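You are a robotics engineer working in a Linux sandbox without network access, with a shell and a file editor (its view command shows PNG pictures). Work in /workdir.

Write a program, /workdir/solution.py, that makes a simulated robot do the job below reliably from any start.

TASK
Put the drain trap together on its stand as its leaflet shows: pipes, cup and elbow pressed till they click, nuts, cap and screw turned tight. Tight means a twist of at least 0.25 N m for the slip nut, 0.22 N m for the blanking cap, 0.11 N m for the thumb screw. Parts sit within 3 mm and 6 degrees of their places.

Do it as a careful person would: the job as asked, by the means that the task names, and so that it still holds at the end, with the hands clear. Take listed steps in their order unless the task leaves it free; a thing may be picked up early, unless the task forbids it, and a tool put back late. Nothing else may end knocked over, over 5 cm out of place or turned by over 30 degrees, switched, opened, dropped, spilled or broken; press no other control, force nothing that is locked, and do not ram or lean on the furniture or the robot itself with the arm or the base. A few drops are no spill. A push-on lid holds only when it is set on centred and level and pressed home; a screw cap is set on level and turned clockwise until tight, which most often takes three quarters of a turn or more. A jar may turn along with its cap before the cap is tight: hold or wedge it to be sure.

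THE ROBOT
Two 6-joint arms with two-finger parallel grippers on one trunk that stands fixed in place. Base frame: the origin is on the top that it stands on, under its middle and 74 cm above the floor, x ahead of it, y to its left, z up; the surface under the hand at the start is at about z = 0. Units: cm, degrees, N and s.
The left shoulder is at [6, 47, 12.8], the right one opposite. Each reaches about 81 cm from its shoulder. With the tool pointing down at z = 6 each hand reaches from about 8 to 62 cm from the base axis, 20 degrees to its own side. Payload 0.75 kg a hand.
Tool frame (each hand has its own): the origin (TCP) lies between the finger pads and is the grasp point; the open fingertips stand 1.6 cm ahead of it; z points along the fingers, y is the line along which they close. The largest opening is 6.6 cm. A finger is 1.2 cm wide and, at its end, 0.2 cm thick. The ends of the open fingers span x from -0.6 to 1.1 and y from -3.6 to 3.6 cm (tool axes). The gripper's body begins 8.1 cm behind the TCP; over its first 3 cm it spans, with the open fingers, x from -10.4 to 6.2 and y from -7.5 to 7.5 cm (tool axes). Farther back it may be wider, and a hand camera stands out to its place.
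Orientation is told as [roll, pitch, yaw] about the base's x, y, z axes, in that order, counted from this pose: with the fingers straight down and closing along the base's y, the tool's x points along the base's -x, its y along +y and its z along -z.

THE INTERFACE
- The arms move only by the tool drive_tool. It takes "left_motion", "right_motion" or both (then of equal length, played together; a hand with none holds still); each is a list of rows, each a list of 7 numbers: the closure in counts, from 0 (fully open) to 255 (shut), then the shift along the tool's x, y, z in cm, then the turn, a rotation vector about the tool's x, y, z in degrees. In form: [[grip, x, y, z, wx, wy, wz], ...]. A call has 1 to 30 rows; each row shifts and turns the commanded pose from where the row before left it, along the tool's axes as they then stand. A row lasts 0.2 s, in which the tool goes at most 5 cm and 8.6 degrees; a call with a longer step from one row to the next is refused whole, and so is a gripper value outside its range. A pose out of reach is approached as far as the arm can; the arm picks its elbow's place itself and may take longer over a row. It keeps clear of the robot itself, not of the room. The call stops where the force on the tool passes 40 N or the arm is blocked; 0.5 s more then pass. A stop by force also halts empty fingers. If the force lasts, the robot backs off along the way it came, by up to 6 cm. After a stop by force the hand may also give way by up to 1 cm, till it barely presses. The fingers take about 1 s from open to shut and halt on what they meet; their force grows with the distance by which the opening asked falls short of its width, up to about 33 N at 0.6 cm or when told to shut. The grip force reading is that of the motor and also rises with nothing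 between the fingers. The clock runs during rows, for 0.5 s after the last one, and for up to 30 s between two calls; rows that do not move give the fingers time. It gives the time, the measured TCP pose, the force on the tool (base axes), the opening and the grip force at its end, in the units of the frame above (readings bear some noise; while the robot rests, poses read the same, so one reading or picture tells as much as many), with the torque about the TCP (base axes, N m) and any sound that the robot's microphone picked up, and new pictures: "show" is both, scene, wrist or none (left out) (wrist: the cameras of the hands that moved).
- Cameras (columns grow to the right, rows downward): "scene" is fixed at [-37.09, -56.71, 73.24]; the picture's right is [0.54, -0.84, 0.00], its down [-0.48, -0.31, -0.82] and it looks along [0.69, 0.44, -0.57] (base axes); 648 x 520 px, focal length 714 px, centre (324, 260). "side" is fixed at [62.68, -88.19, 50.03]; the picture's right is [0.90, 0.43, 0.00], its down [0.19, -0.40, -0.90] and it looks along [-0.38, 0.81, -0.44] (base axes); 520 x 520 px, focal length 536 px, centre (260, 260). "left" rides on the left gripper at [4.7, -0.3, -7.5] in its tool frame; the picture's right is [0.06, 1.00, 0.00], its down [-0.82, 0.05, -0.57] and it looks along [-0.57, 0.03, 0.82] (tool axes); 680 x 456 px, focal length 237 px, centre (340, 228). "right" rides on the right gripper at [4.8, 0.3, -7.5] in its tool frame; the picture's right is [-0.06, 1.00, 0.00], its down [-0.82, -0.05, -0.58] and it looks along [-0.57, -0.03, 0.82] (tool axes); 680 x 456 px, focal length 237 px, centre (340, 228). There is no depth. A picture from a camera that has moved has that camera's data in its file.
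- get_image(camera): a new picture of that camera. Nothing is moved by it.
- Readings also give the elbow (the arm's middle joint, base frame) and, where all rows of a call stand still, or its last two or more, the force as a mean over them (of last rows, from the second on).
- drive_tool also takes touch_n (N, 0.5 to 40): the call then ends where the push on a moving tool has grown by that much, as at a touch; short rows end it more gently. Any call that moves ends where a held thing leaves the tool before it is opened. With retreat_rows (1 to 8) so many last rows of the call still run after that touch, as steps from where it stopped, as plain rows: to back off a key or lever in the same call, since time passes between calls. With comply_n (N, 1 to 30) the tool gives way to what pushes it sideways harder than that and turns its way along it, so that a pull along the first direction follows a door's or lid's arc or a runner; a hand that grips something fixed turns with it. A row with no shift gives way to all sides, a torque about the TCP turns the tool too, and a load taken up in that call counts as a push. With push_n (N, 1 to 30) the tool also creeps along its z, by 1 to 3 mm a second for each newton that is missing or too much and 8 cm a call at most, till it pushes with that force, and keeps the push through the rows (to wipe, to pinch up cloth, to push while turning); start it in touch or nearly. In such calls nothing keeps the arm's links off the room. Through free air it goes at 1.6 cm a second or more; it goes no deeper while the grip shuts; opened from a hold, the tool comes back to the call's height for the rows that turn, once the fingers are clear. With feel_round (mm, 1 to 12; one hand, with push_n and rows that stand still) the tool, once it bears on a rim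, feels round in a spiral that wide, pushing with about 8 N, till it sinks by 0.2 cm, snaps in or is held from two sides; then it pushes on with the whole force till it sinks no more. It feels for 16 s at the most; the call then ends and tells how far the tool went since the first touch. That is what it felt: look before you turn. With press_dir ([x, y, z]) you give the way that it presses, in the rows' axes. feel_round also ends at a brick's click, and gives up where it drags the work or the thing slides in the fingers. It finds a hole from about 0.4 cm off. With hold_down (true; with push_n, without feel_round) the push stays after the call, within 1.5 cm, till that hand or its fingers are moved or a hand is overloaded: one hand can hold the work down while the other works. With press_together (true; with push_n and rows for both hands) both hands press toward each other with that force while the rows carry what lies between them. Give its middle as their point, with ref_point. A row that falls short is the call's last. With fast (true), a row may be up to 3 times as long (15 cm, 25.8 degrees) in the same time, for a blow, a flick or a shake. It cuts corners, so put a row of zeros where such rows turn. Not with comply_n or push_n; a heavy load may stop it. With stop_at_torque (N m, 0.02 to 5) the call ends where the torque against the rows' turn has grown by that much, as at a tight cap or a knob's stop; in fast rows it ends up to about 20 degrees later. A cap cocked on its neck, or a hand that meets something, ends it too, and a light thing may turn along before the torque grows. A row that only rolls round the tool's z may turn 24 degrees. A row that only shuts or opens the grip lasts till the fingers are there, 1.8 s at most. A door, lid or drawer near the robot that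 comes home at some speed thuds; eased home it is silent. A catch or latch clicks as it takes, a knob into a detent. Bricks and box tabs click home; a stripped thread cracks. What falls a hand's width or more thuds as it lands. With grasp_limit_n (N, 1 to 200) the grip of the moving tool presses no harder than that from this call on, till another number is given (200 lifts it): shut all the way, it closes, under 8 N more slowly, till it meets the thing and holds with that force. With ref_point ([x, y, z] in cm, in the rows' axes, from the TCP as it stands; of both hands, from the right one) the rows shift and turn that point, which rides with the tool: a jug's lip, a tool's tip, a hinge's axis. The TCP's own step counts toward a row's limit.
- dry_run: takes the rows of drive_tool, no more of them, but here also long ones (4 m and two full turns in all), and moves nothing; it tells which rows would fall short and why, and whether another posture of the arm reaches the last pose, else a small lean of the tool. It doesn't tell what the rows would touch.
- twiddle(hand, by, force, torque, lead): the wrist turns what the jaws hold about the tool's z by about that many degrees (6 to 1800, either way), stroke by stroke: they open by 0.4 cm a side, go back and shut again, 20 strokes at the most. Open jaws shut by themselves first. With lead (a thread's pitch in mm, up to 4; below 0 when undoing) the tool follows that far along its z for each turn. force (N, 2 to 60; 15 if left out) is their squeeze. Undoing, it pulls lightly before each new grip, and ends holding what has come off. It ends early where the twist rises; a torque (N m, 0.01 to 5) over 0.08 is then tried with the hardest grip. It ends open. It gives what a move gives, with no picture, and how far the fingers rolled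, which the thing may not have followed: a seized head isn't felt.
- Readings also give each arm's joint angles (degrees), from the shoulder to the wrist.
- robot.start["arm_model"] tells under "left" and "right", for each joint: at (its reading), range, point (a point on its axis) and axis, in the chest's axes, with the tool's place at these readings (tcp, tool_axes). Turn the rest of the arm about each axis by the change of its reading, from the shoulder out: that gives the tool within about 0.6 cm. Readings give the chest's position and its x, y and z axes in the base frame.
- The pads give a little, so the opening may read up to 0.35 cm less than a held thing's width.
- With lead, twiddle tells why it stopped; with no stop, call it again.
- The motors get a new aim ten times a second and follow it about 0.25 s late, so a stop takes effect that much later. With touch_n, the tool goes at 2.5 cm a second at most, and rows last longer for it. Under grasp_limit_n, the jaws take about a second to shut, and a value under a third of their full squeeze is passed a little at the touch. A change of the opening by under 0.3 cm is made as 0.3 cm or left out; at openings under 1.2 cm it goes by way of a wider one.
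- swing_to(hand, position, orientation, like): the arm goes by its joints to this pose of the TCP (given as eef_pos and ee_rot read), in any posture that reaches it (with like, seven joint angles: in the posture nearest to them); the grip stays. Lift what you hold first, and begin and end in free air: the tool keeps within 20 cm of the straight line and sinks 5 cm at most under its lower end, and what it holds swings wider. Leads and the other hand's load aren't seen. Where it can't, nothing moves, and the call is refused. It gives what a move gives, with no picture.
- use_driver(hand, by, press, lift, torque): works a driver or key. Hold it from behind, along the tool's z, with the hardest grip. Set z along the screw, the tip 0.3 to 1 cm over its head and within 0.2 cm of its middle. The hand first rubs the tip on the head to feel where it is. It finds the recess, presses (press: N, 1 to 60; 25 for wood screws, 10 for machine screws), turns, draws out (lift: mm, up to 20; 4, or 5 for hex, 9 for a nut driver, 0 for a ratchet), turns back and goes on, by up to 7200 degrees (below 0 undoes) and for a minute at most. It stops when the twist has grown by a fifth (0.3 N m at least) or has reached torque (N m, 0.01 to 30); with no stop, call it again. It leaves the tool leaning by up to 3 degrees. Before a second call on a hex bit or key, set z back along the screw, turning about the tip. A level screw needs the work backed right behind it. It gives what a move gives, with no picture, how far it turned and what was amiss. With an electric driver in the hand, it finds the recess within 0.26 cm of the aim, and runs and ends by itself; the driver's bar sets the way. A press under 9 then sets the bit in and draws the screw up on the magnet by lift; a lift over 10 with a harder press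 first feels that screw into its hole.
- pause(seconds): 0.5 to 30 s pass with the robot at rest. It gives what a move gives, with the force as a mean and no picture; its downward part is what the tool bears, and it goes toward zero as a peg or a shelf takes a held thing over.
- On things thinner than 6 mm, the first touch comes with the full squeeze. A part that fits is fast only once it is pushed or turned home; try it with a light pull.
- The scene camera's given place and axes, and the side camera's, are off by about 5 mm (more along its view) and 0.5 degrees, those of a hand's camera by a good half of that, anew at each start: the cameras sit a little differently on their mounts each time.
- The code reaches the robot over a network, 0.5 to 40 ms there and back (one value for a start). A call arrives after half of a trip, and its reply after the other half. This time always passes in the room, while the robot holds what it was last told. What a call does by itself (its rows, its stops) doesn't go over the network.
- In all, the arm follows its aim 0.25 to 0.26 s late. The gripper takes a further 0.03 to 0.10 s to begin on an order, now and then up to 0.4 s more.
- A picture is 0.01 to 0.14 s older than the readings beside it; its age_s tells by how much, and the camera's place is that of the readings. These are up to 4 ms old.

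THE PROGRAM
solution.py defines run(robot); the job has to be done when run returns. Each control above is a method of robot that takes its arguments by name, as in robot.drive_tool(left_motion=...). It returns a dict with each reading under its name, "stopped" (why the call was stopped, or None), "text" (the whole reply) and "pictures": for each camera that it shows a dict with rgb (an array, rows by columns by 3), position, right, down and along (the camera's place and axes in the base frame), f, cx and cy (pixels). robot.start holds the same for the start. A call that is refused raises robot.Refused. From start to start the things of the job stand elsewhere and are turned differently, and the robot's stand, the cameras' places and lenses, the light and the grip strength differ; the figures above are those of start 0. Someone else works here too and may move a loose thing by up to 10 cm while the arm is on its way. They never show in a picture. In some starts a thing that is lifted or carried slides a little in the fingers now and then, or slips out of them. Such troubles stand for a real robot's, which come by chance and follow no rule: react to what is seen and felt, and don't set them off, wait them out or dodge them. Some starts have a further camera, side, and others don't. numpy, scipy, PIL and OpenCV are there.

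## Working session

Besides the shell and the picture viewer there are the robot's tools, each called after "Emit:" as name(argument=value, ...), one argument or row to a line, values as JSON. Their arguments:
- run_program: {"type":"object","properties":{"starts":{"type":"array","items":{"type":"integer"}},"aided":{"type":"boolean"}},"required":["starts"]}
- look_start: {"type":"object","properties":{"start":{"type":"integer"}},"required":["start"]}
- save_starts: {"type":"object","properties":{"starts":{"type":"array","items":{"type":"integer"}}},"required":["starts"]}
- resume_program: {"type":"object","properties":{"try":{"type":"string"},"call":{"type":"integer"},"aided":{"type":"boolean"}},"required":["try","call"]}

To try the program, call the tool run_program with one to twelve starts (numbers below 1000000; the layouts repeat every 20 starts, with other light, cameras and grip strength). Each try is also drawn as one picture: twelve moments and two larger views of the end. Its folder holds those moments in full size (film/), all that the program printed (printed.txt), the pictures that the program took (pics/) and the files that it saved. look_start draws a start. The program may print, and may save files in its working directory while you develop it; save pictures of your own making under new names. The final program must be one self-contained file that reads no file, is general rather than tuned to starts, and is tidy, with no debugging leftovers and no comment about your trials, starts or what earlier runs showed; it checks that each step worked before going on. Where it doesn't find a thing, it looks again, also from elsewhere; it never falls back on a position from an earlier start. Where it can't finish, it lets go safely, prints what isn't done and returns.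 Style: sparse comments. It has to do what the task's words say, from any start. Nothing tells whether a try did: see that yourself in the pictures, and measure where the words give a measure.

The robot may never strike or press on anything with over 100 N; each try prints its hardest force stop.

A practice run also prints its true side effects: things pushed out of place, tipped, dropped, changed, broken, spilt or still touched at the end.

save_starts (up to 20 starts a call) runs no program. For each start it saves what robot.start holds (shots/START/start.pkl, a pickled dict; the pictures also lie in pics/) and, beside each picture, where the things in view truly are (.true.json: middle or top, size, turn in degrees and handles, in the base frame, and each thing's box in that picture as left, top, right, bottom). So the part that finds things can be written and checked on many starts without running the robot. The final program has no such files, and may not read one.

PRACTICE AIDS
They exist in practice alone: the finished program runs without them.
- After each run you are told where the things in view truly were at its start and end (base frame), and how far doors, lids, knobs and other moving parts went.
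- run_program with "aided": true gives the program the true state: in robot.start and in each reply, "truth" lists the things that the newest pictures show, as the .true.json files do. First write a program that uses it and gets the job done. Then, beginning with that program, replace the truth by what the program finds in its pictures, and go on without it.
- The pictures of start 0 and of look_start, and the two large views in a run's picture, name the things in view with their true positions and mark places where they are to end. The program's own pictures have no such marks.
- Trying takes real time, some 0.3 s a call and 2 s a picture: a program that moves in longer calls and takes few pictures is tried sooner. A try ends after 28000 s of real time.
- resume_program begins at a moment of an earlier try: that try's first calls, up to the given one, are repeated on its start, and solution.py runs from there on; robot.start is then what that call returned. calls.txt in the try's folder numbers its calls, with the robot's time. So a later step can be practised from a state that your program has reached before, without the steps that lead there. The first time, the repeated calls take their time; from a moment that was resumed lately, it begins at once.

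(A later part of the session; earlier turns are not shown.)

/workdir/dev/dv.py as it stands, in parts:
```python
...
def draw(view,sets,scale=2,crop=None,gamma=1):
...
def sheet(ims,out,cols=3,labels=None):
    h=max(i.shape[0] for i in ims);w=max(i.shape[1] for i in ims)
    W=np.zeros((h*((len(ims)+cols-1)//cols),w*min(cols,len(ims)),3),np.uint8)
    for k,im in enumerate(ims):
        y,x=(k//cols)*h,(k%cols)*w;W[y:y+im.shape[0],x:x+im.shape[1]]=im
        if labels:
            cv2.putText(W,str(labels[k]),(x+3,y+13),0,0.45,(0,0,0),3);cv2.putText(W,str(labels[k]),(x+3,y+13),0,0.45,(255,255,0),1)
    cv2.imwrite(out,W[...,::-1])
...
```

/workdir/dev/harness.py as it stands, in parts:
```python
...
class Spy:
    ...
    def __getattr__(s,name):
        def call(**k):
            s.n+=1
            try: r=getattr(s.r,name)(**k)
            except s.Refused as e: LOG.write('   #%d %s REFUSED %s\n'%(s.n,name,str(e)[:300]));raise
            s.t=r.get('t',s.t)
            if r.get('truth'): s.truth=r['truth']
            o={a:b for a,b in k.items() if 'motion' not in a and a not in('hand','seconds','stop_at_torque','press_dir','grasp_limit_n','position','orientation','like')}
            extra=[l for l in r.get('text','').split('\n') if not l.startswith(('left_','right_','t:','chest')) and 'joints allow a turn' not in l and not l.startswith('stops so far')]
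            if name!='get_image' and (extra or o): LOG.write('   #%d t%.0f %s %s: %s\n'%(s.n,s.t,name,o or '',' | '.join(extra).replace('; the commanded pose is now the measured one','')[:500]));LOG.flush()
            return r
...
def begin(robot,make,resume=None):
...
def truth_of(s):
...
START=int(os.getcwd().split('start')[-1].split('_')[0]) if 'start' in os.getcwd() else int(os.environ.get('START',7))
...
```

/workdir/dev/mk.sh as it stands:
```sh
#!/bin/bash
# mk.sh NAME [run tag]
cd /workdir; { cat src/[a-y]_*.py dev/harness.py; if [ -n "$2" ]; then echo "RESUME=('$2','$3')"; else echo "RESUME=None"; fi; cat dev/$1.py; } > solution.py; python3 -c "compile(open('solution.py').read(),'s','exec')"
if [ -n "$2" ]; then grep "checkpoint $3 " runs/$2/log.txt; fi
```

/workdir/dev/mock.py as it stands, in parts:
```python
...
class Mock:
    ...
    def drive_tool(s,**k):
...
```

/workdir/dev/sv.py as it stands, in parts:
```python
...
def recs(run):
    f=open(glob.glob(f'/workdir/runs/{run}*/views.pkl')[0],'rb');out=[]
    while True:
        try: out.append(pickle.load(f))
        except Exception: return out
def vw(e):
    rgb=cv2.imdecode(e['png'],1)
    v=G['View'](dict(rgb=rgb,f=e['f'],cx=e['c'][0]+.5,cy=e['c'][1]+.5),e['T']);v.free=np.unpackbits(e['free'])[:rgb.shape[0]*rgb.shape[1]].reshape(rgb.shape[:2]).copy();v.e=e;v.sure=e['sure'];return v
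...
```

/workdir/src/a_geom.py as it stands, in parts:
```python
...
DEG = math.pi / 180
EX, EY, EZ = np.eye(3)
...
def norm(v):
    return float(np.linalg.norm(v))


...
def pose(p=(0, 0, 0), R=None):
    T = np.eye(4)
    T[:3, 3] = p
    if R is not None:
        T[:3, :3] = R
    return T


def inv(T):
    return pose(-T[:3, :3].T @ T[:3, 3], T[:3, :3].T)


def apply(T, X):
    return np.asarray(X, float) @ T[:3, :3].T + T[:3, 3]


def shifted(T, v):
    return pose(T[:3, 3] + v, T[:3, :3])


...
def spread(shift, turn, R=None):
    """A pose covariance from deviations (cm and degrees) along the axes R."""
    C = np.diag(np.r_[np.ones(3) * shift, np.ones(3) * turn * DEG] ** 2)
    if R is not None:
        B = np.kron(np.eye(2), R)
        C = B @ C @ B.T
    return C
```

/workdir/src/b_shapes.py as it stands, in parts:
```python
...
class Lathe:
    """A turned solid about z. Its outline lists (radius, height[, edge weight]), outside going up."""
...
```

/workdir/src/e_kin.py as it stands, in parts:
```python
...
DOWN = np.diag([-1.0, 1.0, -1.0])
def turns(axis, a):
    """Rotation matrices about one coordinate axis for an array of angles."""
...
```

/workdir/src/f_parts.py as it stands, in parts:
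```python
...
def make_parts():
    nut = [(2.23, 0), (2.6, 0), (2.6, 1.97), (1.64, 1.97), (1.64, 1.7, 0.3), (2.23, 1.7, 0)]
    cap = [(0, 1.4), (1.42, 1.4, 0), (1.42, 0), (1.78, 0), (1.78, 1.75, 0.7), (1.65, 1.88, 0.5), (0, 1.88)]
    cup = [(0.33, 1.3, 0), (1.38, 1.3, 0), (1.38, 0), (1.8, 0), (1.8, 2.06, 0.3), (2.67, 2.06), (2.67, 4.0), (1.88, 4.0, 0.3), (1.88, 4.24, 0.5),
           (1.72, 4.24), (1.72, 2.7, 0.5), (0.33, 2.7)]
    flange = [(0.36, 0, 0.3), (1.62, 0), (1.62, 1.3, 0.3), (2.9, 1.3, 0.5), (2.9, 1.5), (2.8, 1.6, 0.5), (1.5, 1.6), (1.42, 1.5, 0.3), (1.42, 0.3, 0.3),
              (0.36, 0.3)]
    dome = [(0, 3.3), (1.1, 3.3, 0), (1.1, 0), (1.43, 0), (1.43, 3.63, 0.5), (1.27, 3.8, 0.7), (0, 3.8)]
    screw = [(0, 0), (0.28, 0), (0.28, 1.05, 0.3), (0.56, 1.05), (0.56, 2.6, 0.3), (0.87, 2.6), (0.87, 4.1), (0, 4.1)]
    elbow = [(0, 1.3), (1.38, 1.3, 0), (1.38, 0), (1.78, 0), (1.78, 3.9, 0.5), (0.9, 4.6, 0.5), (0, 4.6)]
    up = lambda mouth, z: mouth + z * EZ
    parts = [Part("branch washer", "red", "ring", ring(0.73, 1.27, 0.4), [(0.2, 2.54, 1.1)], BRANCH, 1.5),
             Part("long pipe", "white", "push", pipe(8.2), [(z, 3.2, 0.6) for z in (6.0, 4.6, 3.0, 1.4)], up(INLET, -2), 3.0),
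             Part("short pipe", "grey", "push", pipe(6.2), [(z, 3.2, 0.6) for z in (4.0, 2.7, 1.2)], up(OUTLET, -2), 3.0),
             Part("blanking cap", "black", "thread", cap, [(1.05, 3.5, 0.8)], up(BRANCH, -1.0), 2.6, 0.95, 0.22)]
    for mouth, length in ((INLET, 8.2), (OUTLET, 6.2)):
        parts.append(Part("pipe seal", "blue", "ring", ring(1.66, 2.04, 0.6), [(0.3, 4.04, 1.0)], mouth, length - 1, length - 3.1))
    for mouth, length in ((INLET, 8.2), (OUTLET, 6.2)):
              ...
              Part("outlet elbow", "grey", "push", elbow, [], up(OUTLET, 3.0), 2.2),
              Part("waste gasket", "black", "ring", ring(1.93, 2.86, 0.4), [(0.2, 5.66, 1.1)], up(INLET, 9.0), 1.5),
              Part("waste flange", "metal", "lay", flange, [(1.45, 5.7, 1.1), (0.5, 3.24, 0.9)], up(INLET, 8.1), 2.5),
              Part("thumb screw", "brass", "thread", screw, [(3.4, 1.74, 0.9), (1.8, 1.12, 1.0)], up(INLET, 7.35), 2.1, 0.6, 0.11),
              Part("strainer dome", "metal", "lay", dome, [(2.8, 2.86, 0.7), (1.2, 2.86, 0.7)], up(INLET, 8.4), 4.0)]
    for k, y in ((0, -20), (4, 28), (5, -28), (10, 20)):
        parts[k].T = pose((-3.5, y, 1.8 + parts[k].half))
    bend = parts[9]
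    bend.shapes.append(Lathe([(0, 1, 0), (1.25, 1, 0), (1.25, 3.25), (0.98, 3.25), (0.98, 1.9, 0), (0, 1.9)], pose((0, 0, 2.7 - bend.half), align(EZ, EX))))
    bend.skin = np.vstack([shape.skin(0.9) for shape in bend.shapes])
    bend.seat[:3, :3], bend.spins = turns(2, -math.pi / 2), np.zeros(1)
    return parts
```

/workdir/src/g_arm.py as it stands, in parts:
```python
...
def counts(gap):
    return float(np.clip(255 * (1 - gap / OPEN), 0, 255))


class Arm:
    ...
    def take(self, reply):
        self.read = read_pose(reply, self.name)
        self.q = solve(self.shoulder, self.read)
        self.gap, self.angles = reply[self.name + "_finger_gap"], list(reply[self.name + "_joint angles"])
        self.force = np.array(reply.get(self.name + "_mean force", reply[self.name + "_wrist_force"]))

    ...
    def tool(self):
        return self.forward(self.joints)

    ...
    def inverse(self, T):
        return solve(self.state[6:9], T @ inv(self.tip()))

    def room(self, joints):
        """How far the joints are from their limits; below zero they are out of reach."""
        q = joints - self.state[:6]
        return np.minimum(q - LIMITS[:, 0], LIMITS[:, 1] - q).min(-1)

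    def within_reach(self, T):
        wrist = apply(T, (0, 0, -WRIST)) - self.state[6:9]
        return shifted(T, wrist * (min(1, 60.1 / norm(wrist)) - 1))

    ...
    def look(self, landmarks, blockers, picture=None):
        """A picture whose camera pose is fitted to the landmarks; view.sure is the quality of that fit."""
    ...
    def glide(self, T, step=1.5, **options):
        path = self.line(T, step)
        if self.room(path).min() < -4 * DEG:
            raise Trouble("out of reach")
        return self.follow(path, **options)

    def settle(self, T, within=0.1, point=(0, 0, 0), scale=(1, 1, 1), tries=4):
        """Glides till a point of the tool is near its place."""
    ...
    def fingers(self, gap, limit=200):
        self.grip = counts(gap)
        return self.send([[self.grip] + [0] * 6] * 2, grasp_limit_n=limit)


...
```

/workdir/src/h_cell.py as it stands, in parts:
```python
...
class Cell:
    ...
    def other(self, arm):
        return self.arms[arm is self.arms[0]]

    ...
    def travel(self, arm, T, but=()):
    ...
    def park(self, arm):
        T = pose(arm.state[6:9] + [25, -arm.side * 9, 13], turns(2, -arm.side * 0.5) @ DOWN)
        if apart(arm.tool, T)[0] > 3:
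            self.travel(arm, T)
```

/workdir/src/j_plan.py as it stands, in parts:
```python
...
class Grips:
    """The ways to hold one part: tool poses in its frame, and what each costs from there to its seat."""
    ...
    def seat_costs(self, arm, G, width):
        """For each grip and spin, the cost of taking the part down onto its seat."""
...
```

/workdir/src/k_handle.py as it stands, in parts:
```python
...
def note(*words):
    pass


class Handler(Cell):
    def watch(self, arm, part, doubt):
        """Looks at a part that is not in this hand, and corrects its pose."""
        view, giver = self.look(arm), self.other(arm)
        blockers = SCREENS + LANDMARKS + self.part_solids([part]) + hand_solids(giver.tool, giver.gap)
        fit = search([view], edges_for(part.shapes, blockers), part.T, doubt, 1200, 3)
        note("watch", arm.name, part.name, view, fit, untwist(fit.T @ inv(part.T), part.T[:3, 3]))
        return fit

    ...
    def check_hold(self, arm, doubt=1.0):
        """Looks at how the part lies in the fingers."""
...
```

View /workdir/v/s.png

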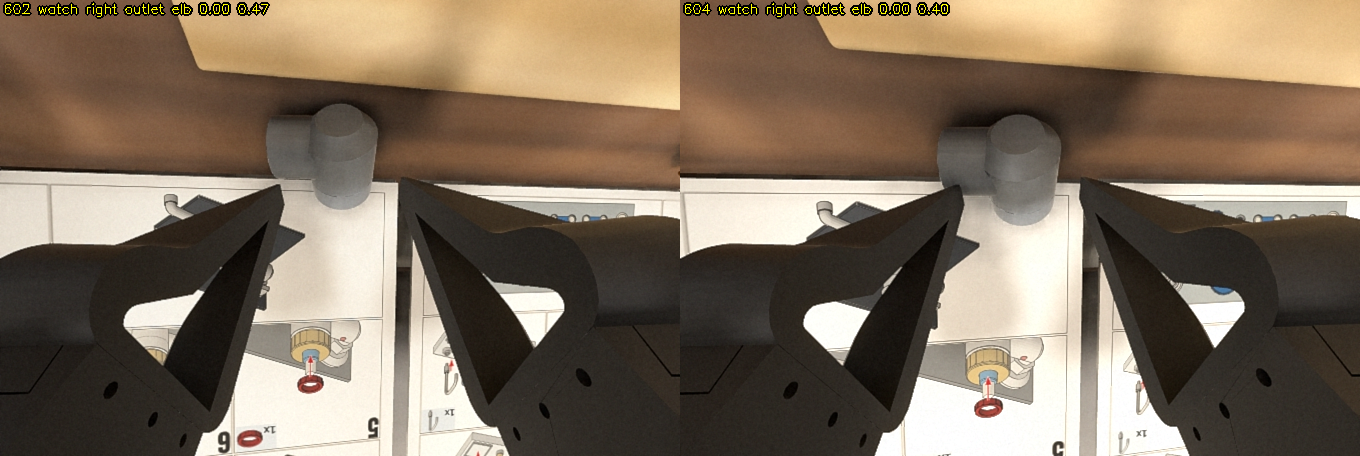

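```bash
cd /workdir && cat dev/x5.py; for r in 015 016 017; do echo $r; tail -n 22 runs/${r}_start7/log.txt | cut -c1-200; done; grep -n "seal" runs/018_start7/log.txt | cut -c1-200 | head -50
```

```text
@guarded
def run(robot):
    job=begin(robot,Handler,('012_start7','done2'))
    for k in (5,10):
        part=job.parts[k];grips=Grips(job,part);part.squeeze=3
        arm,G,w,o=grips.pick(job.arms[k==5:][:1]);job.park(job.other(arm))
        job.grab(arm,part,G,w,o)
        for f in (3,6,10):
            r=arm.fingers(0,f);r=job.robot.pause(seconds=1);arm.take(r);note('squeeze',f,arm.gap,r);job.check_hold(arm);tell(job,part)
        arm.glide(shifted(arm.tool,4*EZ),.5,rest=2);note('up',arm.gap);job.check_hold(arm);tell(job,part)
        for f in (6,3,10,16,33):
            r=arm.fingers(0,f);r=job.robot.pause(seconds=1);arm.take(r);note('squeeze',f,arm.gap,r);job.check_hold(arm);tell(job,part)
        arm.glide(shifted(arm.tool,-3.5*EZ),.5,rest=2);job.let_go(arm,1,5)
015
#236 roll j6 91.65 tool [-0.    8.52 10.11] F [ 1.19 -1.79 16.11] Tq [0.24, 0.25, 0.09] true [32.4, 3.0, 9.8] -29.00 0 ([32.4, -5.5, 5.9], -90.0)
   #237 t330 drive_tool {'stop_at_torque': 0.3}: 
#238 roll j6 136.45 tool [-0.    8.55 10.04] F [-0.2  -0.06 14.08] Tq [0.14, 0.18, 0.07] true [32.4, 3.0, 9.7] -73.00 0 ([32.4, -5.5, 5.9], -90.0)
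   #241 t338 drive_tool : heard: pop
#242 back j6 -41.04 tool [-0.47  8.41  9.06] F [-8.1  9.4  4.3] Tq [-1.1, -0.64, -0.7] true [32.5, 3.0, 9.8] -74.00 1 ([32.5, -5.5, 6.0], -90.0)
#243 watch left blanking cap sure 0.34 score 0.61 n125 [ 0.1  -0.16 -0.44] [-0.6 -0.9  0. ]
#245 shut j6 -41.61 tool [-0.37  8.59  9.06] F [-7.77  9.09  4.03] Tq [-0.38, -0.39, -0.58] true [32.6, 3.0, 9.8] -75.00 1 ([32.5, -5.5, 6.0], -90.0)
#247 press j6 -41.10 tool [-0.49  8.62  8.86] F [-3.05  2.17 19.3 ] Tq [-0.03, -0.22, -0.35] true [32.5, 3.0, 9.7] -76.00 0 ([32.5, -5.5, 5.9], -90.0)
   #248 t342 drive_tool {'stop_at_torque': 0.3}: 
#249 roll j6 2.20 tool [-0.17  8.87  8.89] F [-5.92 10.44 13.39] Tq [0.02, 0.17, 0.05] true [32.5, 3.0, 9.7] -119.00 0 ([32.5, -5.5, 5.9], -90.0)
   #250 t343 drive_tool {'stop_at_torque': 0.3}: 
#251 roll j6 47.37 tool [0.1  8.94 8.84] F [-1.5   6.69 11.31] Tq [-0.03, 0.06, 0.07] true [32.5, 3.0, 9.7] -164.00 0 ([32.5, -5.5, 5.9], -90.0)
   #252 t345 drive_tool {'stop_at_torque': 0.3}: 
#253 roll j6 91.99 tool [0.42 8.73 8.73] F [ 3.04 -0.17  8.01] Tq [-0.11, 0.02, 0.07] true [32.5, 3.0, 9.6] 152.00 0 ([32.5, -5.5, 5.9], -90.0)
   #254 t346 drive_tool {'stop_at_torque': 0.3}: stopped in row 4 (left hand): the torque grew by the amount asked
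#255 roll j6 109.78 tool [0.54 8.83 8.61] F [-3.6  5.6 -6. ] Tq [-0.41, -0.22, -0.1] true [32.0, 3.1, 9.6] 133.00 0 ([32.2, -5.4, 5.9], -89.0)
   #256 t348 pause {'seconds': 1}: 
#257 pause j6 109.28 tool [0.56 8.83 8.58] F [-3.6  5.6 -6. ] Tq [0.27, 0.21, 0.02] true [32.0, 3.1, 9.6] 134.00 0 ([32.2, -5.4, 5.9], -89.0)
   #258 t349 drive_tool {'stop_at_torque': 0.3}: stopped in row 3 (left hand): the torque grew by the amount asked
#259 again j6 112.05 tool [0.6  8.78 8.56] F [ 1.3 -1.   1.8] Tq [-0.41, 0.02, -0.02] true [32.0, 3.1, 9.6] 131.00 0 ([32.2, -5.4, 5.9], -89.0)
   #260 t350 drive_tool {'stop_at_torque': 0.45}: stopped in row 3 (left hand): the torque grew by the amount asked
#261 again j6 112.85 tool [0.62 8.78 8.58] F [-0.4 -0.8  2.5] Tq [-0.27, 0.05, -0.07] true [32.0, 3.1, 9.6] 131.00 0 ([32.2, -5.4, 5.9], -89.0)
016
#266 watch left blanking cap sure 0.75 score 0.62 n131 [-0.01 -0.13 -0.25] [-0.4 -1.6  0. ]
#271 shut j6 -31.40 lag -0.17 tool [-0.17  8.54 10.48] Fz -0.26 Tq 0.01 true [32.4, 3.0, 9.6] 54.00 ([32.4, -5.5], -90.0)
#273 step j6 -21.58 lag 0.18 tool [-0.16  8.56 10.48] Fz 10.74 Tq 0.08 true [32.4, 3.0, 9.6] 44.00 ([32.4, -5.5], -90.0)
#275 step j6 -11.68 lag 0.27 tool [-0.14  8.56 10.49] Fz 4.55 Tq 0.02 true [32.4, 3.0, 9.5] 34.00 ([32.4, -5.5], -90.0)
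#277 step j6 -1.59 lag 0.14 tool [-0.02  8.6  10.53] Fz 6.24 Tq 0.12 true [32.4, 3.0, 9.5] 24.00 ([32.4, -5.5], -90.0)
#279 step j6 8.21 lag 0.16 tool [-0.    8.6  10.51] Fz 8.88 Tq 0.03 true [32.4, 3.0, 9.5] 14.00 ([32.4, -5.5], -90.0)
#281 step j6 18.31 lag 0.08 tool [ 0.   8.6 10.5] Fz 7.60 Tq 0.07 true [32.4, 3.0, 9.5] 4.00 ([32.4, -5.5], -90.0)
#283 step j6 28.16 lag 0.28 tool [ 0.01  8.62 10.5 ] Fz 6.11 Tq 0.05 true [32.4, 3.0, 9.5] -6.00 ([32.4, -5.5], -90.0)
#285 step j6 38.27 lag 0.11 tool [ 0.02  8.69 10.52] Fz 5.59 Tq 0.04 true [32.4, 3.0, 9.5] -16.00 ([32.4, -5.5], -90.0)
#287 step j6 48.05 lag 0.27 tool [ 0.04  8.72 10.54] Fz 10.02 Tq 0.06 true [32.4, 3.0, 9.5] -26.00 ([32.4, -5.5], -90.0)
#289 step j6 58.25 lag 0.07 tool [ 0.03  8.7  10.53] Fz 0.07 Tq 0.04 true [32.4, 3.0, 9.5] -36.00 ([32.4, -5.5], -90.0)
#291 step j6 68.12 lag 0.24 tool [ 0.03  8.6  10.48] Fz 2.68 Tq 0.02 true [32.4, 3.0, 9.5] -46.00 ([32.4, -5.5], -90.0)
#293 step j6 78.41 lag 0.03 tool [ 0.05  8.58 10.46] Fz 2.45 Tq 0.05 true [32.4, 3.0, 9.5] -56.00 ([32.4, -5.5], -90.0)
#295 step j6 88.06 lag 0.35 tool [ 0.07  8.57 10.44] Fz 6.03 Tq 0.06 true [32.4, 3.0, 9.5] -66.00 ([32.4, -5.5], -90.0)
#297 step j6 98.21 lag 0.17 tool [ 0.1   8.55 10.4 ] Fz 5.64 Tq 0.06 true [32.4, 3.0, 9.5] -75.00 ([32.4, -5.5], -90.0)
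#299 step j6 107.71 lag 0.67 tool [ 0.11  8.53 10.39] Fz 2.72 Tq 0.10 true [32.4, 3.0, 9.4] -85.00 ([32.4, -5.5], -90.0)
#301 step j6 116.82 lag 1.51 tool [ 0.26  8.55 10.4 ] Fz 7.76 Tq 0.34 true [32.4, 3.0, 9.4] -89.00 ([32.4, -5.5], -90.0)
#303 step j6 126.94 lag 1.53 tool [ 0.3   8.52 10.34] Fz 0.34 Tq 0.37 true [32.4, 3.0, 9.4] -92.00 ([32.4, -5.5], -90.0)
#307 watch left blanking cap sure 0.78 score 0.62 n139 [-0.04 -0.13 -0.21] [-0.4 -1.4  0. ]
#313 shut j6 -31.28 lag -0.28 tool [-0.05  8.49 10.34] Fz 0.75 Tq -0.04 true [32.4, 3.0, 9.4] -92.00 ([32.4, -5.5], -90.0)
#315 step j6 -23.56 lag 2.30 tool [ 0.06  8.4  10.3 ] Fz 8.57 Tq 0.56 true [32.4, 3.0, 9.4] -92.00 ([32.4, -5.5], -90.0)
#318 open j6 -23.79 lag 0.06 tool [ 0.07  8.41 10.31] Fz 0.11 Tq -0.04 true [32.4, 3.0, 9.4] -92.00 ([32.4, -5.5], -90.0)
017
   #198 t293 pause {'seconds': 1}: stops so far: 1, the hardest at 55 N
#198 squeeze 3 0.00 F 0.2 0.0
#199 hold left waste gasket sure 0.00 score 0.36 n54 [ 0.02 -0.04  0.01] [ 0.1 -0.8  0. ]
#199 TRUE  waste gasket [-3.7 20.4  2.1] tilt 3 yaw -87.00 believed [-3.   20.56  3.93] seat [ 0.    1.07 20.15]
   #200 t294 drive_tool : stops so far: 1, the hardest at 55 N
   #201 t296 pause {'seconds': 1}: stops so far: 1, the hardest at 55 N
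#201 squeeze 10 0.00 F 0.0 0.0
#202 hold left waste gasket sure 0.00 score 0.49 n55 [ 0.01 -0.09  0.21] [ 0.2 -1.6  0.1]
#202 TRUE  waste gasket [-3.7 20.4  2.1] tilt 3 yaw -87.00 believed [-3.06 20.42  3.76] seat [ 0.    1.07 20.15]
   #203 t297 drive_tool : stops so far: 1, the hardest at 55 N
   #204 t298 pause {'seconds': 1}: stops so far: 1, the hardest at 55 N
#204 squeeze 16 0.00 F 0.0 0.0
#205 hold left waste gasket sure 0.00 score 0.49 n57 [-0.01 -0.02  0.03] [-0.   1.1 -0. ]
#205 TRUE  waste gasket [-3.7 20.4  2.1] tilt 3 yaw -87.00 believed [-3.06 20.4   3.73] seat [ 0.    1.07 20.15]
   #206 t299 drive_tool : stops so far: 1, the hardest at 55 N
   #207 t300 pause {'seconds': 1}: stops so far: 1, the hardest at 55 N
#207 squeeze 33 0.00 F 0.1 0.1
#208 hold left waste gasket sure 0.00 score 0.49 n58 [-0.02 -0.    0.05] [-0.1  1.4 -0.1]
#208 TRUE  waste gasket [-3.7 20.4  2.1] tilt 3 yaw -87.00 believed [-3.07 20.39  3.67] seat [ 0.    1.07 20.15]
   #209 t303 drive_tool : stops so far: 1, the hardest at 55 N
   #210 t304 drive_tool : stops so far: 2, the hardest at 55 N | stopped in row 1 (left hand): the force on the tool passed its limit at 41 N (the readings are from after the stop)
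   #211 t306 drive_tool : stops so far: 2, the hardest at 55 N
65:#289 watch left pipe seal sure 0.84 score 0.72 n148 [-0.06  0.04  0.04] [ 2.  -0.6 -0. ]
66:#291 watch left pipe seal sure 0.00 score 0.68 n165 [ 0.04  0.01 -0.02] [ 0.1 -0.5 -0. ]
68:#298 hold left pipe seal sure 0.00 score 0.40 n131 [ 0.14 -0.03  0.  ] [ 0.4 -0.7  0.1]
69:#301 hold left pipe seal sure 0.59 score 0.16 n120 [-0.07 -0.03 -0.28] [-0.1 -1.9  0. ]
70:#303 watch right pipe seal sure 0.80 score 0.25 n104 [-0.14 -0.14  0.59] [ 2.4 -1.   3.6]
71:#305 watch right pipe seal sure 0.85 score 0.24 n114 [ 0.18  0.03 -0.06] [ 0.1 -0.1 -0.3]
73:#310 hold right pipe seal sure 0.89 score 0.22 n118 [ 0.13 -0.04  0.41] [ 0.1  1.3 -0.1]
74:#314 hold right pipe seal sure 0.71 score 0.14 n118 [0.47 0.04 0.31] [-0.2  1.7  0.1]
75:#317 watch left pipe seal sure 0.60 score 0.21 n145 [-0.17  0.21 -0.21] [-1.3  0.3  0.3]
76:#319 watch left pipe seal sure 0.56 score 0.20 n158 [ 0.22 -0.2   0.02] [ 0.3 -0.1  0. ]
78:#324 hold left pipe seal sure 0.51 score 0.16 n153 [-0.62  0.07 -0.12] [ 0.5 -0.2 -0.3]
79:#325 TRUE held pipe seal [-3.4 28.1  2.1] tilt 0 yaw -89.00 believed [11.72  7.46  7.45] seat [ 0.    1.07 11.25]
81:#328 hold left pipe seal sure 0.54 score 0.13 n137 [ 0.19 -0.04  0.1 ] [ 0.1 -0.6 -0.1]
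82:#333 hold left pipe seal sure 0.53 score 0.13 n150 [-0.08  0.01  0.16] [-0.1  1.7 -0. ]
83:#334 TRUE over pipe seal [-3.4 28.1  2.1] tilt 0 yaw -89.00 believed [-0.01  1.08 17.89] seat [ 0.    1.07 11.25]
88:#338 hold left pipe seal sure 0.47 score 0.29 n141 [0.03 0.09 0.41] [-0.2 -0.9  0.1]
89:#338 TRUE down pipe seal [-3.4 28.1  2.1] tilt 0 yaw -89.00 believed [ 0.05  0.85 15.62] seat [ 0.    1.07 11.25]
90:#342 watch left pipe seal sure 0.58 score 0.67 n60 [-0.06  0.23  0.05] [ 0.2 -0.2  0. ]
91:#342 TRUE put pipe seal [-3.4 28.1  2.1] tilt 0 yaw -89.00 believed [-0.06  1.3  12.3 ] seat [ 0.    1.07 11.25]
94:#345 watch right pipe seal sure 0.64 score 0.77 n148 [-0.03  0.   -0.06] [ 2.3 -1.2  0. ]
95:#347 watch right pipe seal sure 0.73 score 0.74 n171 [ 0.01 -0.   -0.01] [-0.6  0.3 -0. ]
97:#351 hold right pipe seal sure 0.59 score 0.58 n152 [-0.24 -0.01  0.8 ] [ 0.3 -1.2  0. ]
98:#351 TRUE held pipe seal [ -3.5 -28.1   6.1] tilt 0 yaw -90.00 believed [ -3.44 -27.96   5.79] seat [ 0.   -7.46 11.25]
100:#353 hold right pipe seal sure 0.46 score 0.10 n151 [-0.03  0.    0.12] [-0.1  3.6  0. ]
101:#358 hold right pipe seal sure 0.44 score 0.09 n148 [-0.25  0.   -0.1 ] [ 0.2  2.3 -0. ]
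102:#361 TRUE over pipe seal [ -2.9 -27.6   2. ] tilt 26 yaw -92.00 believed [ 0.01 -7.46 15.85] seat [ 0.   -7.46 11.25]
107:#365 hold right pipe seal sure 0.45 score 0.31 n155 [-0.18 -0.02  0.43] [-0.2  0.2  0. ]
108:#365 TRUE down pipe seal [ -2.9 -27.6   2. ] tilt 26 yaw -92.00 believed [ 0.13 -7.48 13.69] seat [ 0.   -7.46 11.25]
109:#369 watch right pipe seal sure 0.46 score 0.59 n82 [-0.24  0.08 -0.62] [-0.3  0.4  0. ]
110:#369 TRUE put pipe seal [ -2.9 -27.6   2. ] tilt 26 yaw -92.00 believed [-0.24 -7.38 11.63] seat [ 0.   -7.46 11.25]
```

```bash
cd /workdir && head -n 50 runs/017_start7/log.txt | cut -c1-200; python3 - <<'E'
import sys;sys.path.insert(0,'dev')
from sv import *
R=[e for e in recs('017') if 'pipe seal' in e['words']][1:6]+[e for e in recs('018') if e['n'] in(298,351,347)]
ims=[draw(vw(e),[],2.5,(260,120,420,260)) for e in R]
sheet(ims,'v/s.png',4,[e['n'] for e in R])
E
```

```text
   #133 t217 swing_to {'hand': 'right'}: 
#135 watch right pipe seal sure 0.00 score 0.71 n152 [ 0.06 -0.   -0.02] [-1.6  1.5  0. ]
#137 watch right pipe seal sure 0.00 score 0.66 n176 [-0.03  0.01  0.06] [ 1.8 -1.6 -0. ]
#140 grab 0.04 3.40 4.08 F 0.0 6.0
   #142 t231 pause {'seconds': 1}: 
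#142 squeeze 3 3.42 F 0.0 3.8
#143 hold right pipe seal sure 0.00 score 0.42 n128 [-0.35 -0.01  0.51] [-0.3 -4.6 -0. ]
#143 TRUE  pipe seal [ -3.5 -28.    2.2] tilt 0 yaw -90.00 believed [ -3.55 -28.2    1.69] seat [ 0.   -7.46 11.25]
   #145 t234 pause {'seconds': 1}: 
#145 squeeze 6 2.89 F 0.0 6.2
#146 hold right pipe seal sure 0.00 score 0.29 n105 [-0.16  0.04 -0.01] [-0.5  1.3 -0.1]
#146 TRUE  pipe seal [ -3.5 -28.    2.3] tilt 0 yaw -91.00 believed [ -3.57 -28.34   1.74] seat [ 0.   -7.46 11.25]
   #148 t236 pause {'seconds': 1}: 
#148 squeeze 10 2.89 F 0.0 9.3
#149 hold right pipe seal sure 0.00 score 0.28 n106 [ 0.   -0.01 -0.01] [-0.1  0.3 -0. ]
#149 TRUE  pipe seal [ -3.5 -28.    2.3] tilt 0 yaw -91.00 believed [ -3.57 -28.32   1.75] seat [ 0.   -7.46 11.25]
   #150 t238 drive_tool : stopped in row 7 (right hand): the held thing left the tool
#150 up 0.07
#151 hold right pipe seal sure 0.00 score 0.35 n88 [0.75 0.07 0.29] [-0.2 -2.2  0.6]
#151 TRUE  pipe seal [ -3.5 -28.    2.1] tilt 0 yaw -90.00 believed [ -3.12 -27.79   4.08] seat [ 0.   -7.46 11.25]
   #153 t241 pause {'seconds': 1}: 
#153 squeeze 6 0.00 F 0.1 0.1
#154 hold right pipe seal sure 0.00 score 0.39 n90 [ 0.06 -0.02  0.03] [-0.4 -3.7 -0. ]
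#154 TRUE  pipe seal [ -3.5 -28.    2.1] tilt 0 yaw -90.00 believed [ -3.1  -27.73   4.05] seat [ 0.   -7.46 11.25]
   #156 t243 pause {'seconds': 1}: 
#156 squeeze 3 0.00 F 0.0 0.0
#157 hold right pipe seal sure 0.00 score 0.39 n90 [-0.04 -0.03  0.09] [-0.  -2.2  0. ]
#157 TRUE  pipe seal [ -3.5 -28.    2.1] tilt 0 yaw -90.00 believed [ -3.15 -27.75   3.96] seat [ 0.   -7.46 11.25]
   #159 t246 pause {'seconds': 1}: 
#159 squeeze 10 0.00 F 0.0 0.0
#160 hold right pipe seal sure 0.00 score 0.44 n90 [-0.1  -0.08  0.3 ] [ 0.2 -1.3  0.1]
#160 TRUE  pipe seal [ -3.5 -28.    2.1] tilt 0 yaw -90.00 believed [ -3.26 -27.8    3.65] seat [ 0.   -7.46 11.25]
   #162 t248 pause {'seconds': 1}: 
#162 squeeze 16 0.00 F 0.0 0.0
#163 hold right pipe seal sure 0.00 score 0.50 n92 [-0.09 -0.01  0.36] [0.  0.2 0. ]
#163 TRUE  pipe seal [ -3.5 -28.    2.1] tilt 0 yaw -90.00 believed [ -3.31 -27.86   3.29] seat [ 0.   -7.46 11.25]
   #165 t251 pause {'seconds': 1}: 
#165 squeeze 33 0.00 F 0.1 0.0
#166 hold right pipe seal sure 0.00 score 0.56 n94 [-0.09 -0.    0.39] [0.  1.1 0. ]
#166 TRUE  pipe seal [ -3.5 -28.    2.1] tilt 0 yaw -90.00 believed [ -3.36 -27.94   2.9 ] seat [ 0.   -7.46 11.25]
   #167 t253 drive_tool : stops so far: 1, the hardest at 55 N | stopped in row 8 (right hand): the force on the tool passed its limit at 55 N (the readings are from after the stop)
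   #168 t254 drive_tool : stops so far: 1, the hardest at 55 N
   #169 t256 drive_tool : stops so far: 1, the hardest at 55 N
   #170 t257 swing_to {'hand': 'right'}: stops so far: 1, the hardest at 55 N
   #171 t264 drive_tool : stops so far: 1, the hardest at 55 N
   #172 t265 drive_tool : stops so far: 1, the hardest at 55 N
   #173 t265 swing_to {'hand': 'left'}: stops so far: 1, the hardest at 55 N
   #174 t269 drive_tool : stops so far: 1, the hardest at 55 N
#175 watch left waste gasket sure 0.84 score 0.80 n161 [0.   0.13 0.05] [-1.4  3.7  0. ]
   #176 t270 drive_tool : stops so far: 1, the hardest at 55 N
```

View /workdir/v/s.png

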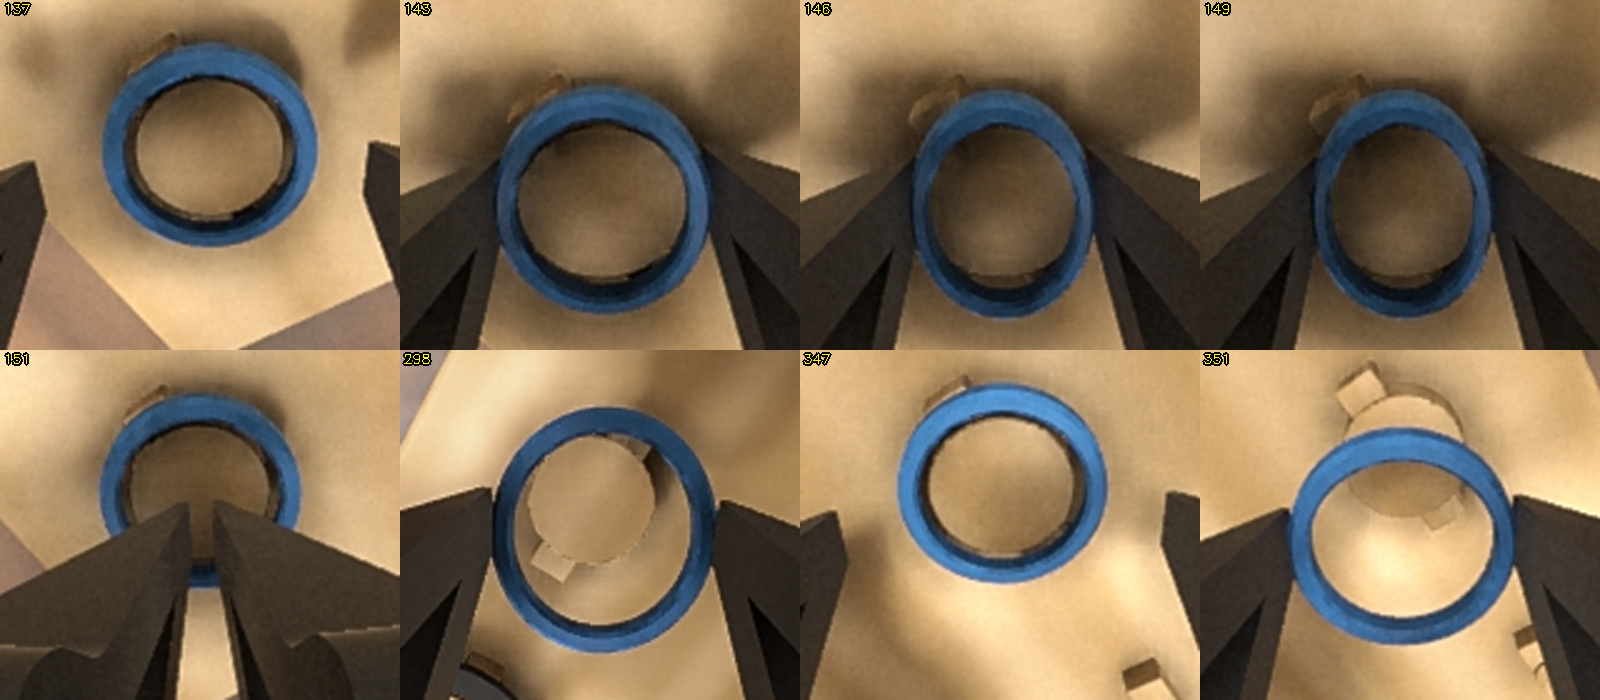

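```bash
cd /workdir && python3 - <<'E'
s=open('src/f_parts.py').read()
s=s.replace("elbow = [(0, 1.3), (1.38, 1.3, 0), (1.38, 0), (1.78, 0), (1.78, 3.9, 0.5), (0.9, 4.6, 0.5), (0, 4.6)]","elbow = [(0, 1.2), (1.4, 1.2, 0), (1.4, 0), (1.76, 0), (1.76, 3.9, 0.5), (1.05, 4.6, 0.7), (0, 4.6)]")
s=s.replace("Lathe([(0, 1, 0), (1.25, 1, 0), (1.25, 3.25), (0.98, 3.25), (0.98, 1.9, 0), (0, 1.9)], pose((0, 0, 2.7 - bend.half)","Lathe([(0, 1, 0), (1.5, 1, 0), (1.5, 3.22), (1.25, 3.22), (1.25, 1.9, 0), (0, 1.9)], pose((0, 0, 2.9 - bend.half)")
open('src/f_parts.py','w').write(s)
E
cat > dev/x6.py <<'E'

def trace(job,arm,part,tag,n):
    c=truth_of(START)[1]
    for i in range(n):
        r=job.robot.drive_tool(**{arm.name+'_motion':[[arm.grip]+[0]*6]*3},show='wrist');arm.take(r)
        t=min((t for t in job.robot.truth if t['name']==part.name),key=lambda t:norm(t['centre']-c-arm.tool[:3,3]))
        note(tag,'t',job.robot.t,'gap',arm.gap,r,'in tool',apply(inv(arm.tool),t['centre']-c),'z',t['centre'][2],'tilt',t['tilt'])
@guarded
def run(robot):
    job=begin(robot,Handler,('018_start7','done3'))
    for k,first in ((5,3.4),(4,3.2)):
        part=job.parts[k];arm=job.arms[k==5];job.park(job.other(arm))
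        T=min((part.T@pose((0,0,.65),turns(2,a*DEG)@DOWN)@pose((-.2,0,0)) for a in (90,-90)),key=lambda T:-arm.room(arm.inverse(T)))
        G=inv(part.T)@T;arm.grip=counts(5.4)
        job.travel(arm,part.T@G@pose((0,0,-5.5)))
        for back in (2.4,0):
            part.T=pose(job.watch(arm,part,spread((.3,.3,.05),.5)).T[:3,3]);arm.glide(part.T@G@pose((0,0,-back)),1.,rest=1)
        arm.settle(part.T@G,.1);arm.fingers(first);trace(job,arm,part,'shut',2)
        arm.glide(shifted(arm.tool,2*EZ),1.,rest=0);trace(job,arm,part,'up',6)
        for gap in (2.8,2.2,3.4):
            arm.fingers(gap);trace(job,arm,part,'gap%.1f'%gap,4)
        arm.fingers(5.4);arm.glide(shifted(arm.tool,5*EZ))
E
dev/mk.sh x6 018_start7 done3
```

```text
== checkpoint done3 at call 286, t 401, cpu 2
```

Emit:
resume_program(
  try="018_start7",
  call=286,
  aided=true,
)

```text
start 7: the program ran to its end; ended at 491 s after 70 calls; force stops 0; side effects: none; picture: runs/019_start7/film.png
truly, at the start (base frame, cm): pipe seal middle [28.8, 22.5, 2.1], turned -90.0 degrees; pipe seal middle [28.8, -33.5, 2.1], turned -90.0 degrees; branch washer middle [28.8, -25.5, 2.0], turned -90.0 degrees; waste gasket middle [28.8, 14.5, 2.0], turned -90.0 degrees; waste flange middle [43.3, -4.4, 1.7], turned -171.0 degrees; strainer dome middle [44.8, -18.3, 2.8], turned 19.0 degrees; long pipe middle [53.3, 6.4, 2.4], turned -180.0 degrees; short pipe middle [43.8, 4.1, 2.4], turned 128.0 degrees; slip nut middle [33.2, 31.7, 1.0], turned -68.0 degrees; slip nut middle [42.3, -34.3, 1.9], turned 93.0 degrees; outlet elbow middle [53.8, -34.3, 1.7], turned -81.0 degrees; blanking cap middle [53.2, -25.6, 1.0], turned -178.0 degrees; waste cup middle [48.1, 19.3, 3.0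], turned -54.0 degrees; thumb screw middle [53.0, -10.6, 0.9], turned 35.0 degrees; trap stand middle [32.3, -5.5, 5.9], turned -90.0 degrees; trap parts board middle [37.3, -5.5, 1.1], turned -90.0 degrees
truly, at the end (base frame, cm): pipe seal middle [28.7, 22.5, 2.1], turned -90.0 degrees; pipe seal middle [28.8, -33.5, 2.1], turned -90.0 degrees; branch washer middle [32.4, 3.0, 9.6], turned 15.0 degrees; waste gasket middle [28.8, 14.5, 2.0], turned -90.0 degrees; waste flange middle [43.3, -4.4, 1.7], turned -171.0 degrees; strainer dome middle [44.8, -18.3, 2.8], turned 19.0 degrees; long pipe middle [32.3, -4.5, 13.0], turned -74.0 degrees; short pipe middle [32.3, -13.0, 12.0], turned -105.0 degrees; slip nut middle [33.2, 31.7, 1.0], turned -68.0 degrees; slip nut middle [42.3, -34.3, 1.9], turned 93.0 degrees; outlet elbow middle [53.8, -34.3, 1.7], turned -81.0 degrees; blanking cap middle [32.3, 3.0, 9.4], turned -86.0 degrees; waste cup middle [48.1, 19.3, 3.0], turned -54.0 degrees; thumb screw middle [53.0, -10.6, 0.9], turned 35.0 degrees; trap stand middle [32.3, -5.5, 5.9], turned -90.0 degrees; trap parts board middle [37.3, -5.5, 1.1], turned -90.0 degrees
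```

```bash
cd /workdir && cut -c1-200 runs/019*/log.txt
```

```text
#290 watch right pipe seal sure 0.72 score 0.76 n153 [-0.04 -0.03  0.  ] [ 0.2  0.  -0. ]
#292 watch right pipe seal sure 0.82 score 0.73 n173 [ 0.    0.01 -0.  ] [ 0.2 -0.   0. ]
   #295 t417 drive_tool {'show': 'wrist'}: 
#295 shut t 417.20 gap 3.38 F 0.1 7.7 in tool [ 0.14 -0.13  0.62] z 2.10 tilt 1
   #296 t418 drive_tool {'show': 'wrist'}: 
#296 shut t 418.30 gap 3.38 F 0.2 7.0 in tool [ 0.14 -0.12  0.61] z 2.10 tilt 1
   #298 t421 drive_tool {'show': 'wrist'}: 
#298 up t 421.30 gap 3.50 F 0.1 0.1 in tool [ 0.18 -0.08  2.8 ] z 2.10 tilt 0
   #299 t422 drive_tool {'show': 'wrist'}: 
#299 up t 422.40 gap 3.50 F 0.1 0.0 in tool [ 0.19 -0.07  2.86] z 2.10 tilt 0
   #300 t424 drive_tool {'show': 'wrist'}: 
#300 up t 423.50 gap 3.50 F 0.1 0.0 in tool [ 0.21 -0.05  2.89] z 2.10 tilt 0
   #301 t425 drive_tool {'show': 'wrist'}: 
#301 up t 424.60 gap 3.50 F 0.1 0.0 in tool [ 0.21 -0.03  2.91] z 2.10 tilt 0
   #302 t426 drive_tool {'show': 'wrist'}: 
#302 up t 425.80 gap 3.50 F 0.0 0.0 in tool [0.21 0.01 2.92] z 2.10 tilt 0
   #303 t427 drive_tool {'show': 'wrist'}: 
#303 up t 426.90 gap 3.50 F 0.1 0.0 in tool [0.23 0.03 2.95] z 2.10 tilt 0
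   #305 t429 drive_tool {'show': 'wrist'}: 
#305 gap2.8 t 429.10 gap 2.81 F 0.1 0.0 in tool [0.24 0.02 2.99] z 2.10 tilt 0
   #306 t430 drive_tool {'show': 'wrist'}: 
#306 gap2.8 t 430.20 gap 2.81 F 0.1 0.0 in tool [0.24 0.03 3.  ] z 2.10 tilt 0
   #307 t431 drive_tool {'show': 'wrist'}: 
#307 gap2.8 t 431.40 gap 2.81 F 0.1 0.1 in tool [0.24 0.04 3.02] z 2.10 tilt 0
   #308 t432 drive_tool {'show': 'wrist'}: 
#308 gap2.8 t 432.50 gap 2.81 F 0.0 0.1 in tool [0.25 0.05 3.04] z 2.10 tilt 0
   #310 t434 drive_tool {'show': 'wrist'}: 
#310 gap2.2 t 434.50 gap 2.19 F 0.0 0.1 in tool [0.27 0.06 3.06] z 2.10 tilt 0
   #311 t436 drive_tool {'show': 'wrist'}: 
#311 gap2.2 t 435.60 gap 2.19 F 0.0 0.0 in tool [0.27 0.08 3.07] z 2.10 tilt 0
   #312 t437 drive_tool {'show': 'wrist'}: 
#312 gap2.2 t 436.80 gap 2.19 F 0.1 0.0 in tool [0.28 0.08 3.08] z 2.10 tilt 0
   #313 t438 drive_tool {'show': 'wrist'}: 
#313 gap2.2 t 437.90 gap 2.19 F 0.0 0.2 in tool [0.28 0.09 3.09] z 2.10 tilt 0
   #315 t440 drive_tool {'show': 'wrist'}: 
#315 gap3.4 t 440.10 gap 3.40 F 0.1 0.1 in tool [0.27 0.08 3.09] z 2.10 tilt 0
   #316 t441 drive_tool {'show': 'wrist'}: 
#316 gap3.4 t 441.20 gap 3.40 F 0.1 0.1 in tool [0.27 0.07 3.09] z 2.10 tilt 0
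   #317 t442 drive_tool {'show': 'wrist'}: 
#317 gap3.4 t 442.40 gap 3.40 F 0.2 0.1 in tool [0.27 0.07 3.1 ] z 2.10 tilt 0
   #318 t444 drive_tool {'show': 'wrist'}: 
#318 gap3.4 t 443.50 gap 3.40 F 0.1 0.0 in tool [0.27 0.07 3.1 ] z 2.10 tilt 0
#323 watch left pipe seal sure 0.79 score 0.74 n162 [-0.06  0.02 -0.04] [ 0.  -0.1  0. ]
#325 watch left pipe seal sure 0.85 score 0.69 n179 [ 0.   -0.    0.01] [-0.1  0.  -0. ]
   #331 t462 drive_tool {'show': 'wrist'}: 
#331 shut t 461.90 gap 3.33 F 8.9 0.1 in tool [0.19 0.04 0.51] z 2.10 tilt 0
   #332 t463 drive_tool {'show': 'wrist'}: 
#332 shut t 463.10 gap 3.35 F 9.0 0.1 in tool [0.2  0.04 0.5 ] z 2.10 tilt 0
   #333 t465 drive_tool : stopped in row 3 (left hand): the held thing left the tool
   #334 t466 drive_tool {'show': 'wrist'}: 
#334 up t 465.80 gap 3.08 F 0.0 0.1 in tool [0.13 0.01 2.49] z 2.10 tilt 0
   #335 t467 drive_tool {'show': 'wrist'}: 
#335 up t 466.90 gap 3.08 F 0.0 0.0 in tool [0.13 0.01 2.49] z 2.10 tilt 0
   #336 t468 drive_tool {'show': 'wrist'}: 
#336 up t 468.00 gap 3.08 F 0.0 0.1 in tool [0.13 0.01 2.49] z 2.10 tilt 0
   #337 t469 drive_tool {'show': 'wrist'}: 
#337 up t 469.20 gap 3.08 F 0.0 0.1 in tool [0.13 0.01 2.48] z 2.10 tilt 0
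   #338 t470 drive_tool {'show': 'wrist'}: 
#338 up t 470.30 gap 3.08 F 0.1 0.0 in tool [0.13 0.01 2.48] z 2.10 tilt 0
   #339 t471 drive_tool {'show': 'wrist'}: 
#339 up t 471.40 gap 3.08 F 0.0 0.0 in tool [0.13 0.01 2.48] z 2.10 tilt 0
   #341 t473 drive_tool {'show': 'wrist'}: 
#341 gap2.8 t 473.40 gap 2.79 F 0.0 0.1 in tool [0.15 0.02 2.49] z 2.10 tilt 0
   #342 t475 drive_tool {'show': 'wrist'}: 
#342 gap2.8 t 474.60 gap 2.79 F 0.1 0.1 in tool [0.15 0.01 2.49] z 2.10 tilt 0
   #343 t476 drive_tool {'show': 'wrist'}: 
#343 gap2.8 t 475.70 gap 2.79 F 0.1 0.0 in tool [ 0.15 -0.    2.49] z 2.10 tilt 0
   #344 t477 drive_tool {'show': 'wrist'}: 
#344 gap2.8 t 476.80 gap 2.79 F 0.0 0.0 in tool [ 0.15 -0.    2.5 ] z 2.10 tilt 0
   #346 t479 drive_tool {'show': 'wrist'}: 
#346 gap2.2 t 479.00 gap 2.18 F 0.1 0.1 in tool [ 0.09 -0.05  2.46] z 2.10 tilt 0
   #347 t480 drive_tool {'show': 'wrist'}: 
#347 gap2.2 t 480.10 gap 2.18 F 0.0 0.1 in tool [ 0.1  -0.04  2.46] z 2.10 tilt 0
   #348 t481 drive_tool {'show': 'wrist'}: 
#348 gap2.2 t 481.30 gap 2.18 F 0.1 0.1 in tool [ 0.1  -0.05  2.46] z 2.10 tilt 0
   #349 t482 drive_tool {'show': 'wrist'}: 
#349 gap2.2 t 482.40 gap 2.18 F 0.0 0.2 in tool [ 0.12 -0.03  2.46] z 2.10 tilt 0
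   #351 t485 drive_tool {'show': 'wrist'}: 
#351 gap3.4 t 484.60 gap 3.38 F 0.0 0.0 in tool [0.12 0.01 2.46] z 2.10 tilt 0
   #352 t486 drive_tool {'show': 'wrist'}: 
#352 gap3.4 t 485.70 gap 3.38 F 0.1 0.1 in tool [0.13 0.   2.47] z 2.10 tilt 0
   #353 t487 drive_tool {'show': 'wrist'}: 
#353 gap3.4 t 486.90 gap 3.38 F 0.0 0.1 in tool [0.14 0.   2.47] z 2.10 tilt 0
   #354 t488 drive_tool {'show': 'wrist'}: 
#354 gap3.4 t 488.00 gap 3.38 F 0.0 0.1 in tool [0.14 0.   2.47] z 2.10 tilt 0
```

```bash
cd /workdir && cat > dev/x6.py <<'E'

def trace(job,arm,part,tag,n):
    c=truth_of(START)[1]
    for i in range(n):
        r=job.robot.drive_tool(**{arm.name+'_motion':[[arm.grip]+[0]*6]*3},show='wrist');arm.take(r)
        t=min((t for t in job.robot.truth if t['name']==part.name),key=lambda t:norm(t['centre']-c-arm.tool[:3,3]))
        note(tag,'t',job.robot.t,'gap',arm.gap,r,'in tool',apply(inv(arm.tool),t['centre']-c),'at',t['centre']-c,'tilt',t['tilt'])
@guarded
def run(robot):
    job=begin(robot,Fitter,('018_start7','done3'))
    for k,first in ((5,1),(4,1.5)):
        part=job.parts[k];arm=job.arms[k==5];job.park(job.other(arm))
        T=min((part.T@pose((0,0,.75),turns(2,a*DEG)@DOWN)@pose((-.2,0,0)) for a in (90,-90)),key=lambda T:-arm.room(arm.inverse(T)))
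        G=inv(part.T)@T;arm.grip=counts(5.0)
        job.travel(arm,part.T@G@pose((0,0,-5.5)))
        for back in (2.4,0):
            part.T=pose(job.watch(arm,part,spread((.3,.3,.05),.5)).T[:3,3]);arm.glide(part.T@G@pose((0,0,-back)),1.,rest=1)
        arm.settle(part.T@G,.1);arm.fingers(0,first);trace(job,arm,part,'shut',3)
        arm.glide(shifted(arm.tool,2*EZ),.5,rest=0);trace(job,arm,part,'up',4)
        if arm.gap<2: arm.fingers(5);continue
        for f in (3,6,12,3,first,10):
            arm.fingers(0,f);trace(job,arm,part,'f%.1f'%f,2)
        arm.held,part.in_hand=part,inv(G)
        cost=Grips(job,part).seat_costs(arm,G[None],np.array([4.]))[0];seat=part.seat@pose(R=turns(2,part.spins[np.argmin(cost)]))
        job.travel(arm,arm.within_reach(shifted(seat,(part.lift+.8)*EZ)@G));trace(job,arm,part,'over',1);job.look(arm)
        arm.settle(shifted(seat,(part.lift-.5)*EZ)@G,.07);job.look(arm);arm.fingers(0,1);trace(job,arm,part,'eased',3);job.check_hold(arm)
        for h in np.arange(.7,3.5,.5):
            arm.settle(shifted(seat,(part.lift-h)*EZ)@inv(part.in_hand),.07,tries=2);trace(job,arm,part,'down',1)
        arm.held=None;arm.fingers(5.2);trace(job,arm,part,'open',1);arm.glide(arm.within_reach(shifted(arm.tool,5*EZ)));job.watch(arm,part,spread(.1,1))
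E
dev/mk.sh x6 018_start7 done3; sed -i "s/'press_dir','grasp_limit_n'/'press_dir','show','grasp_limit_n'/" dev/harness.py
```

```text
== checkpoint done3 at call 286, t 401, cpu 2
```

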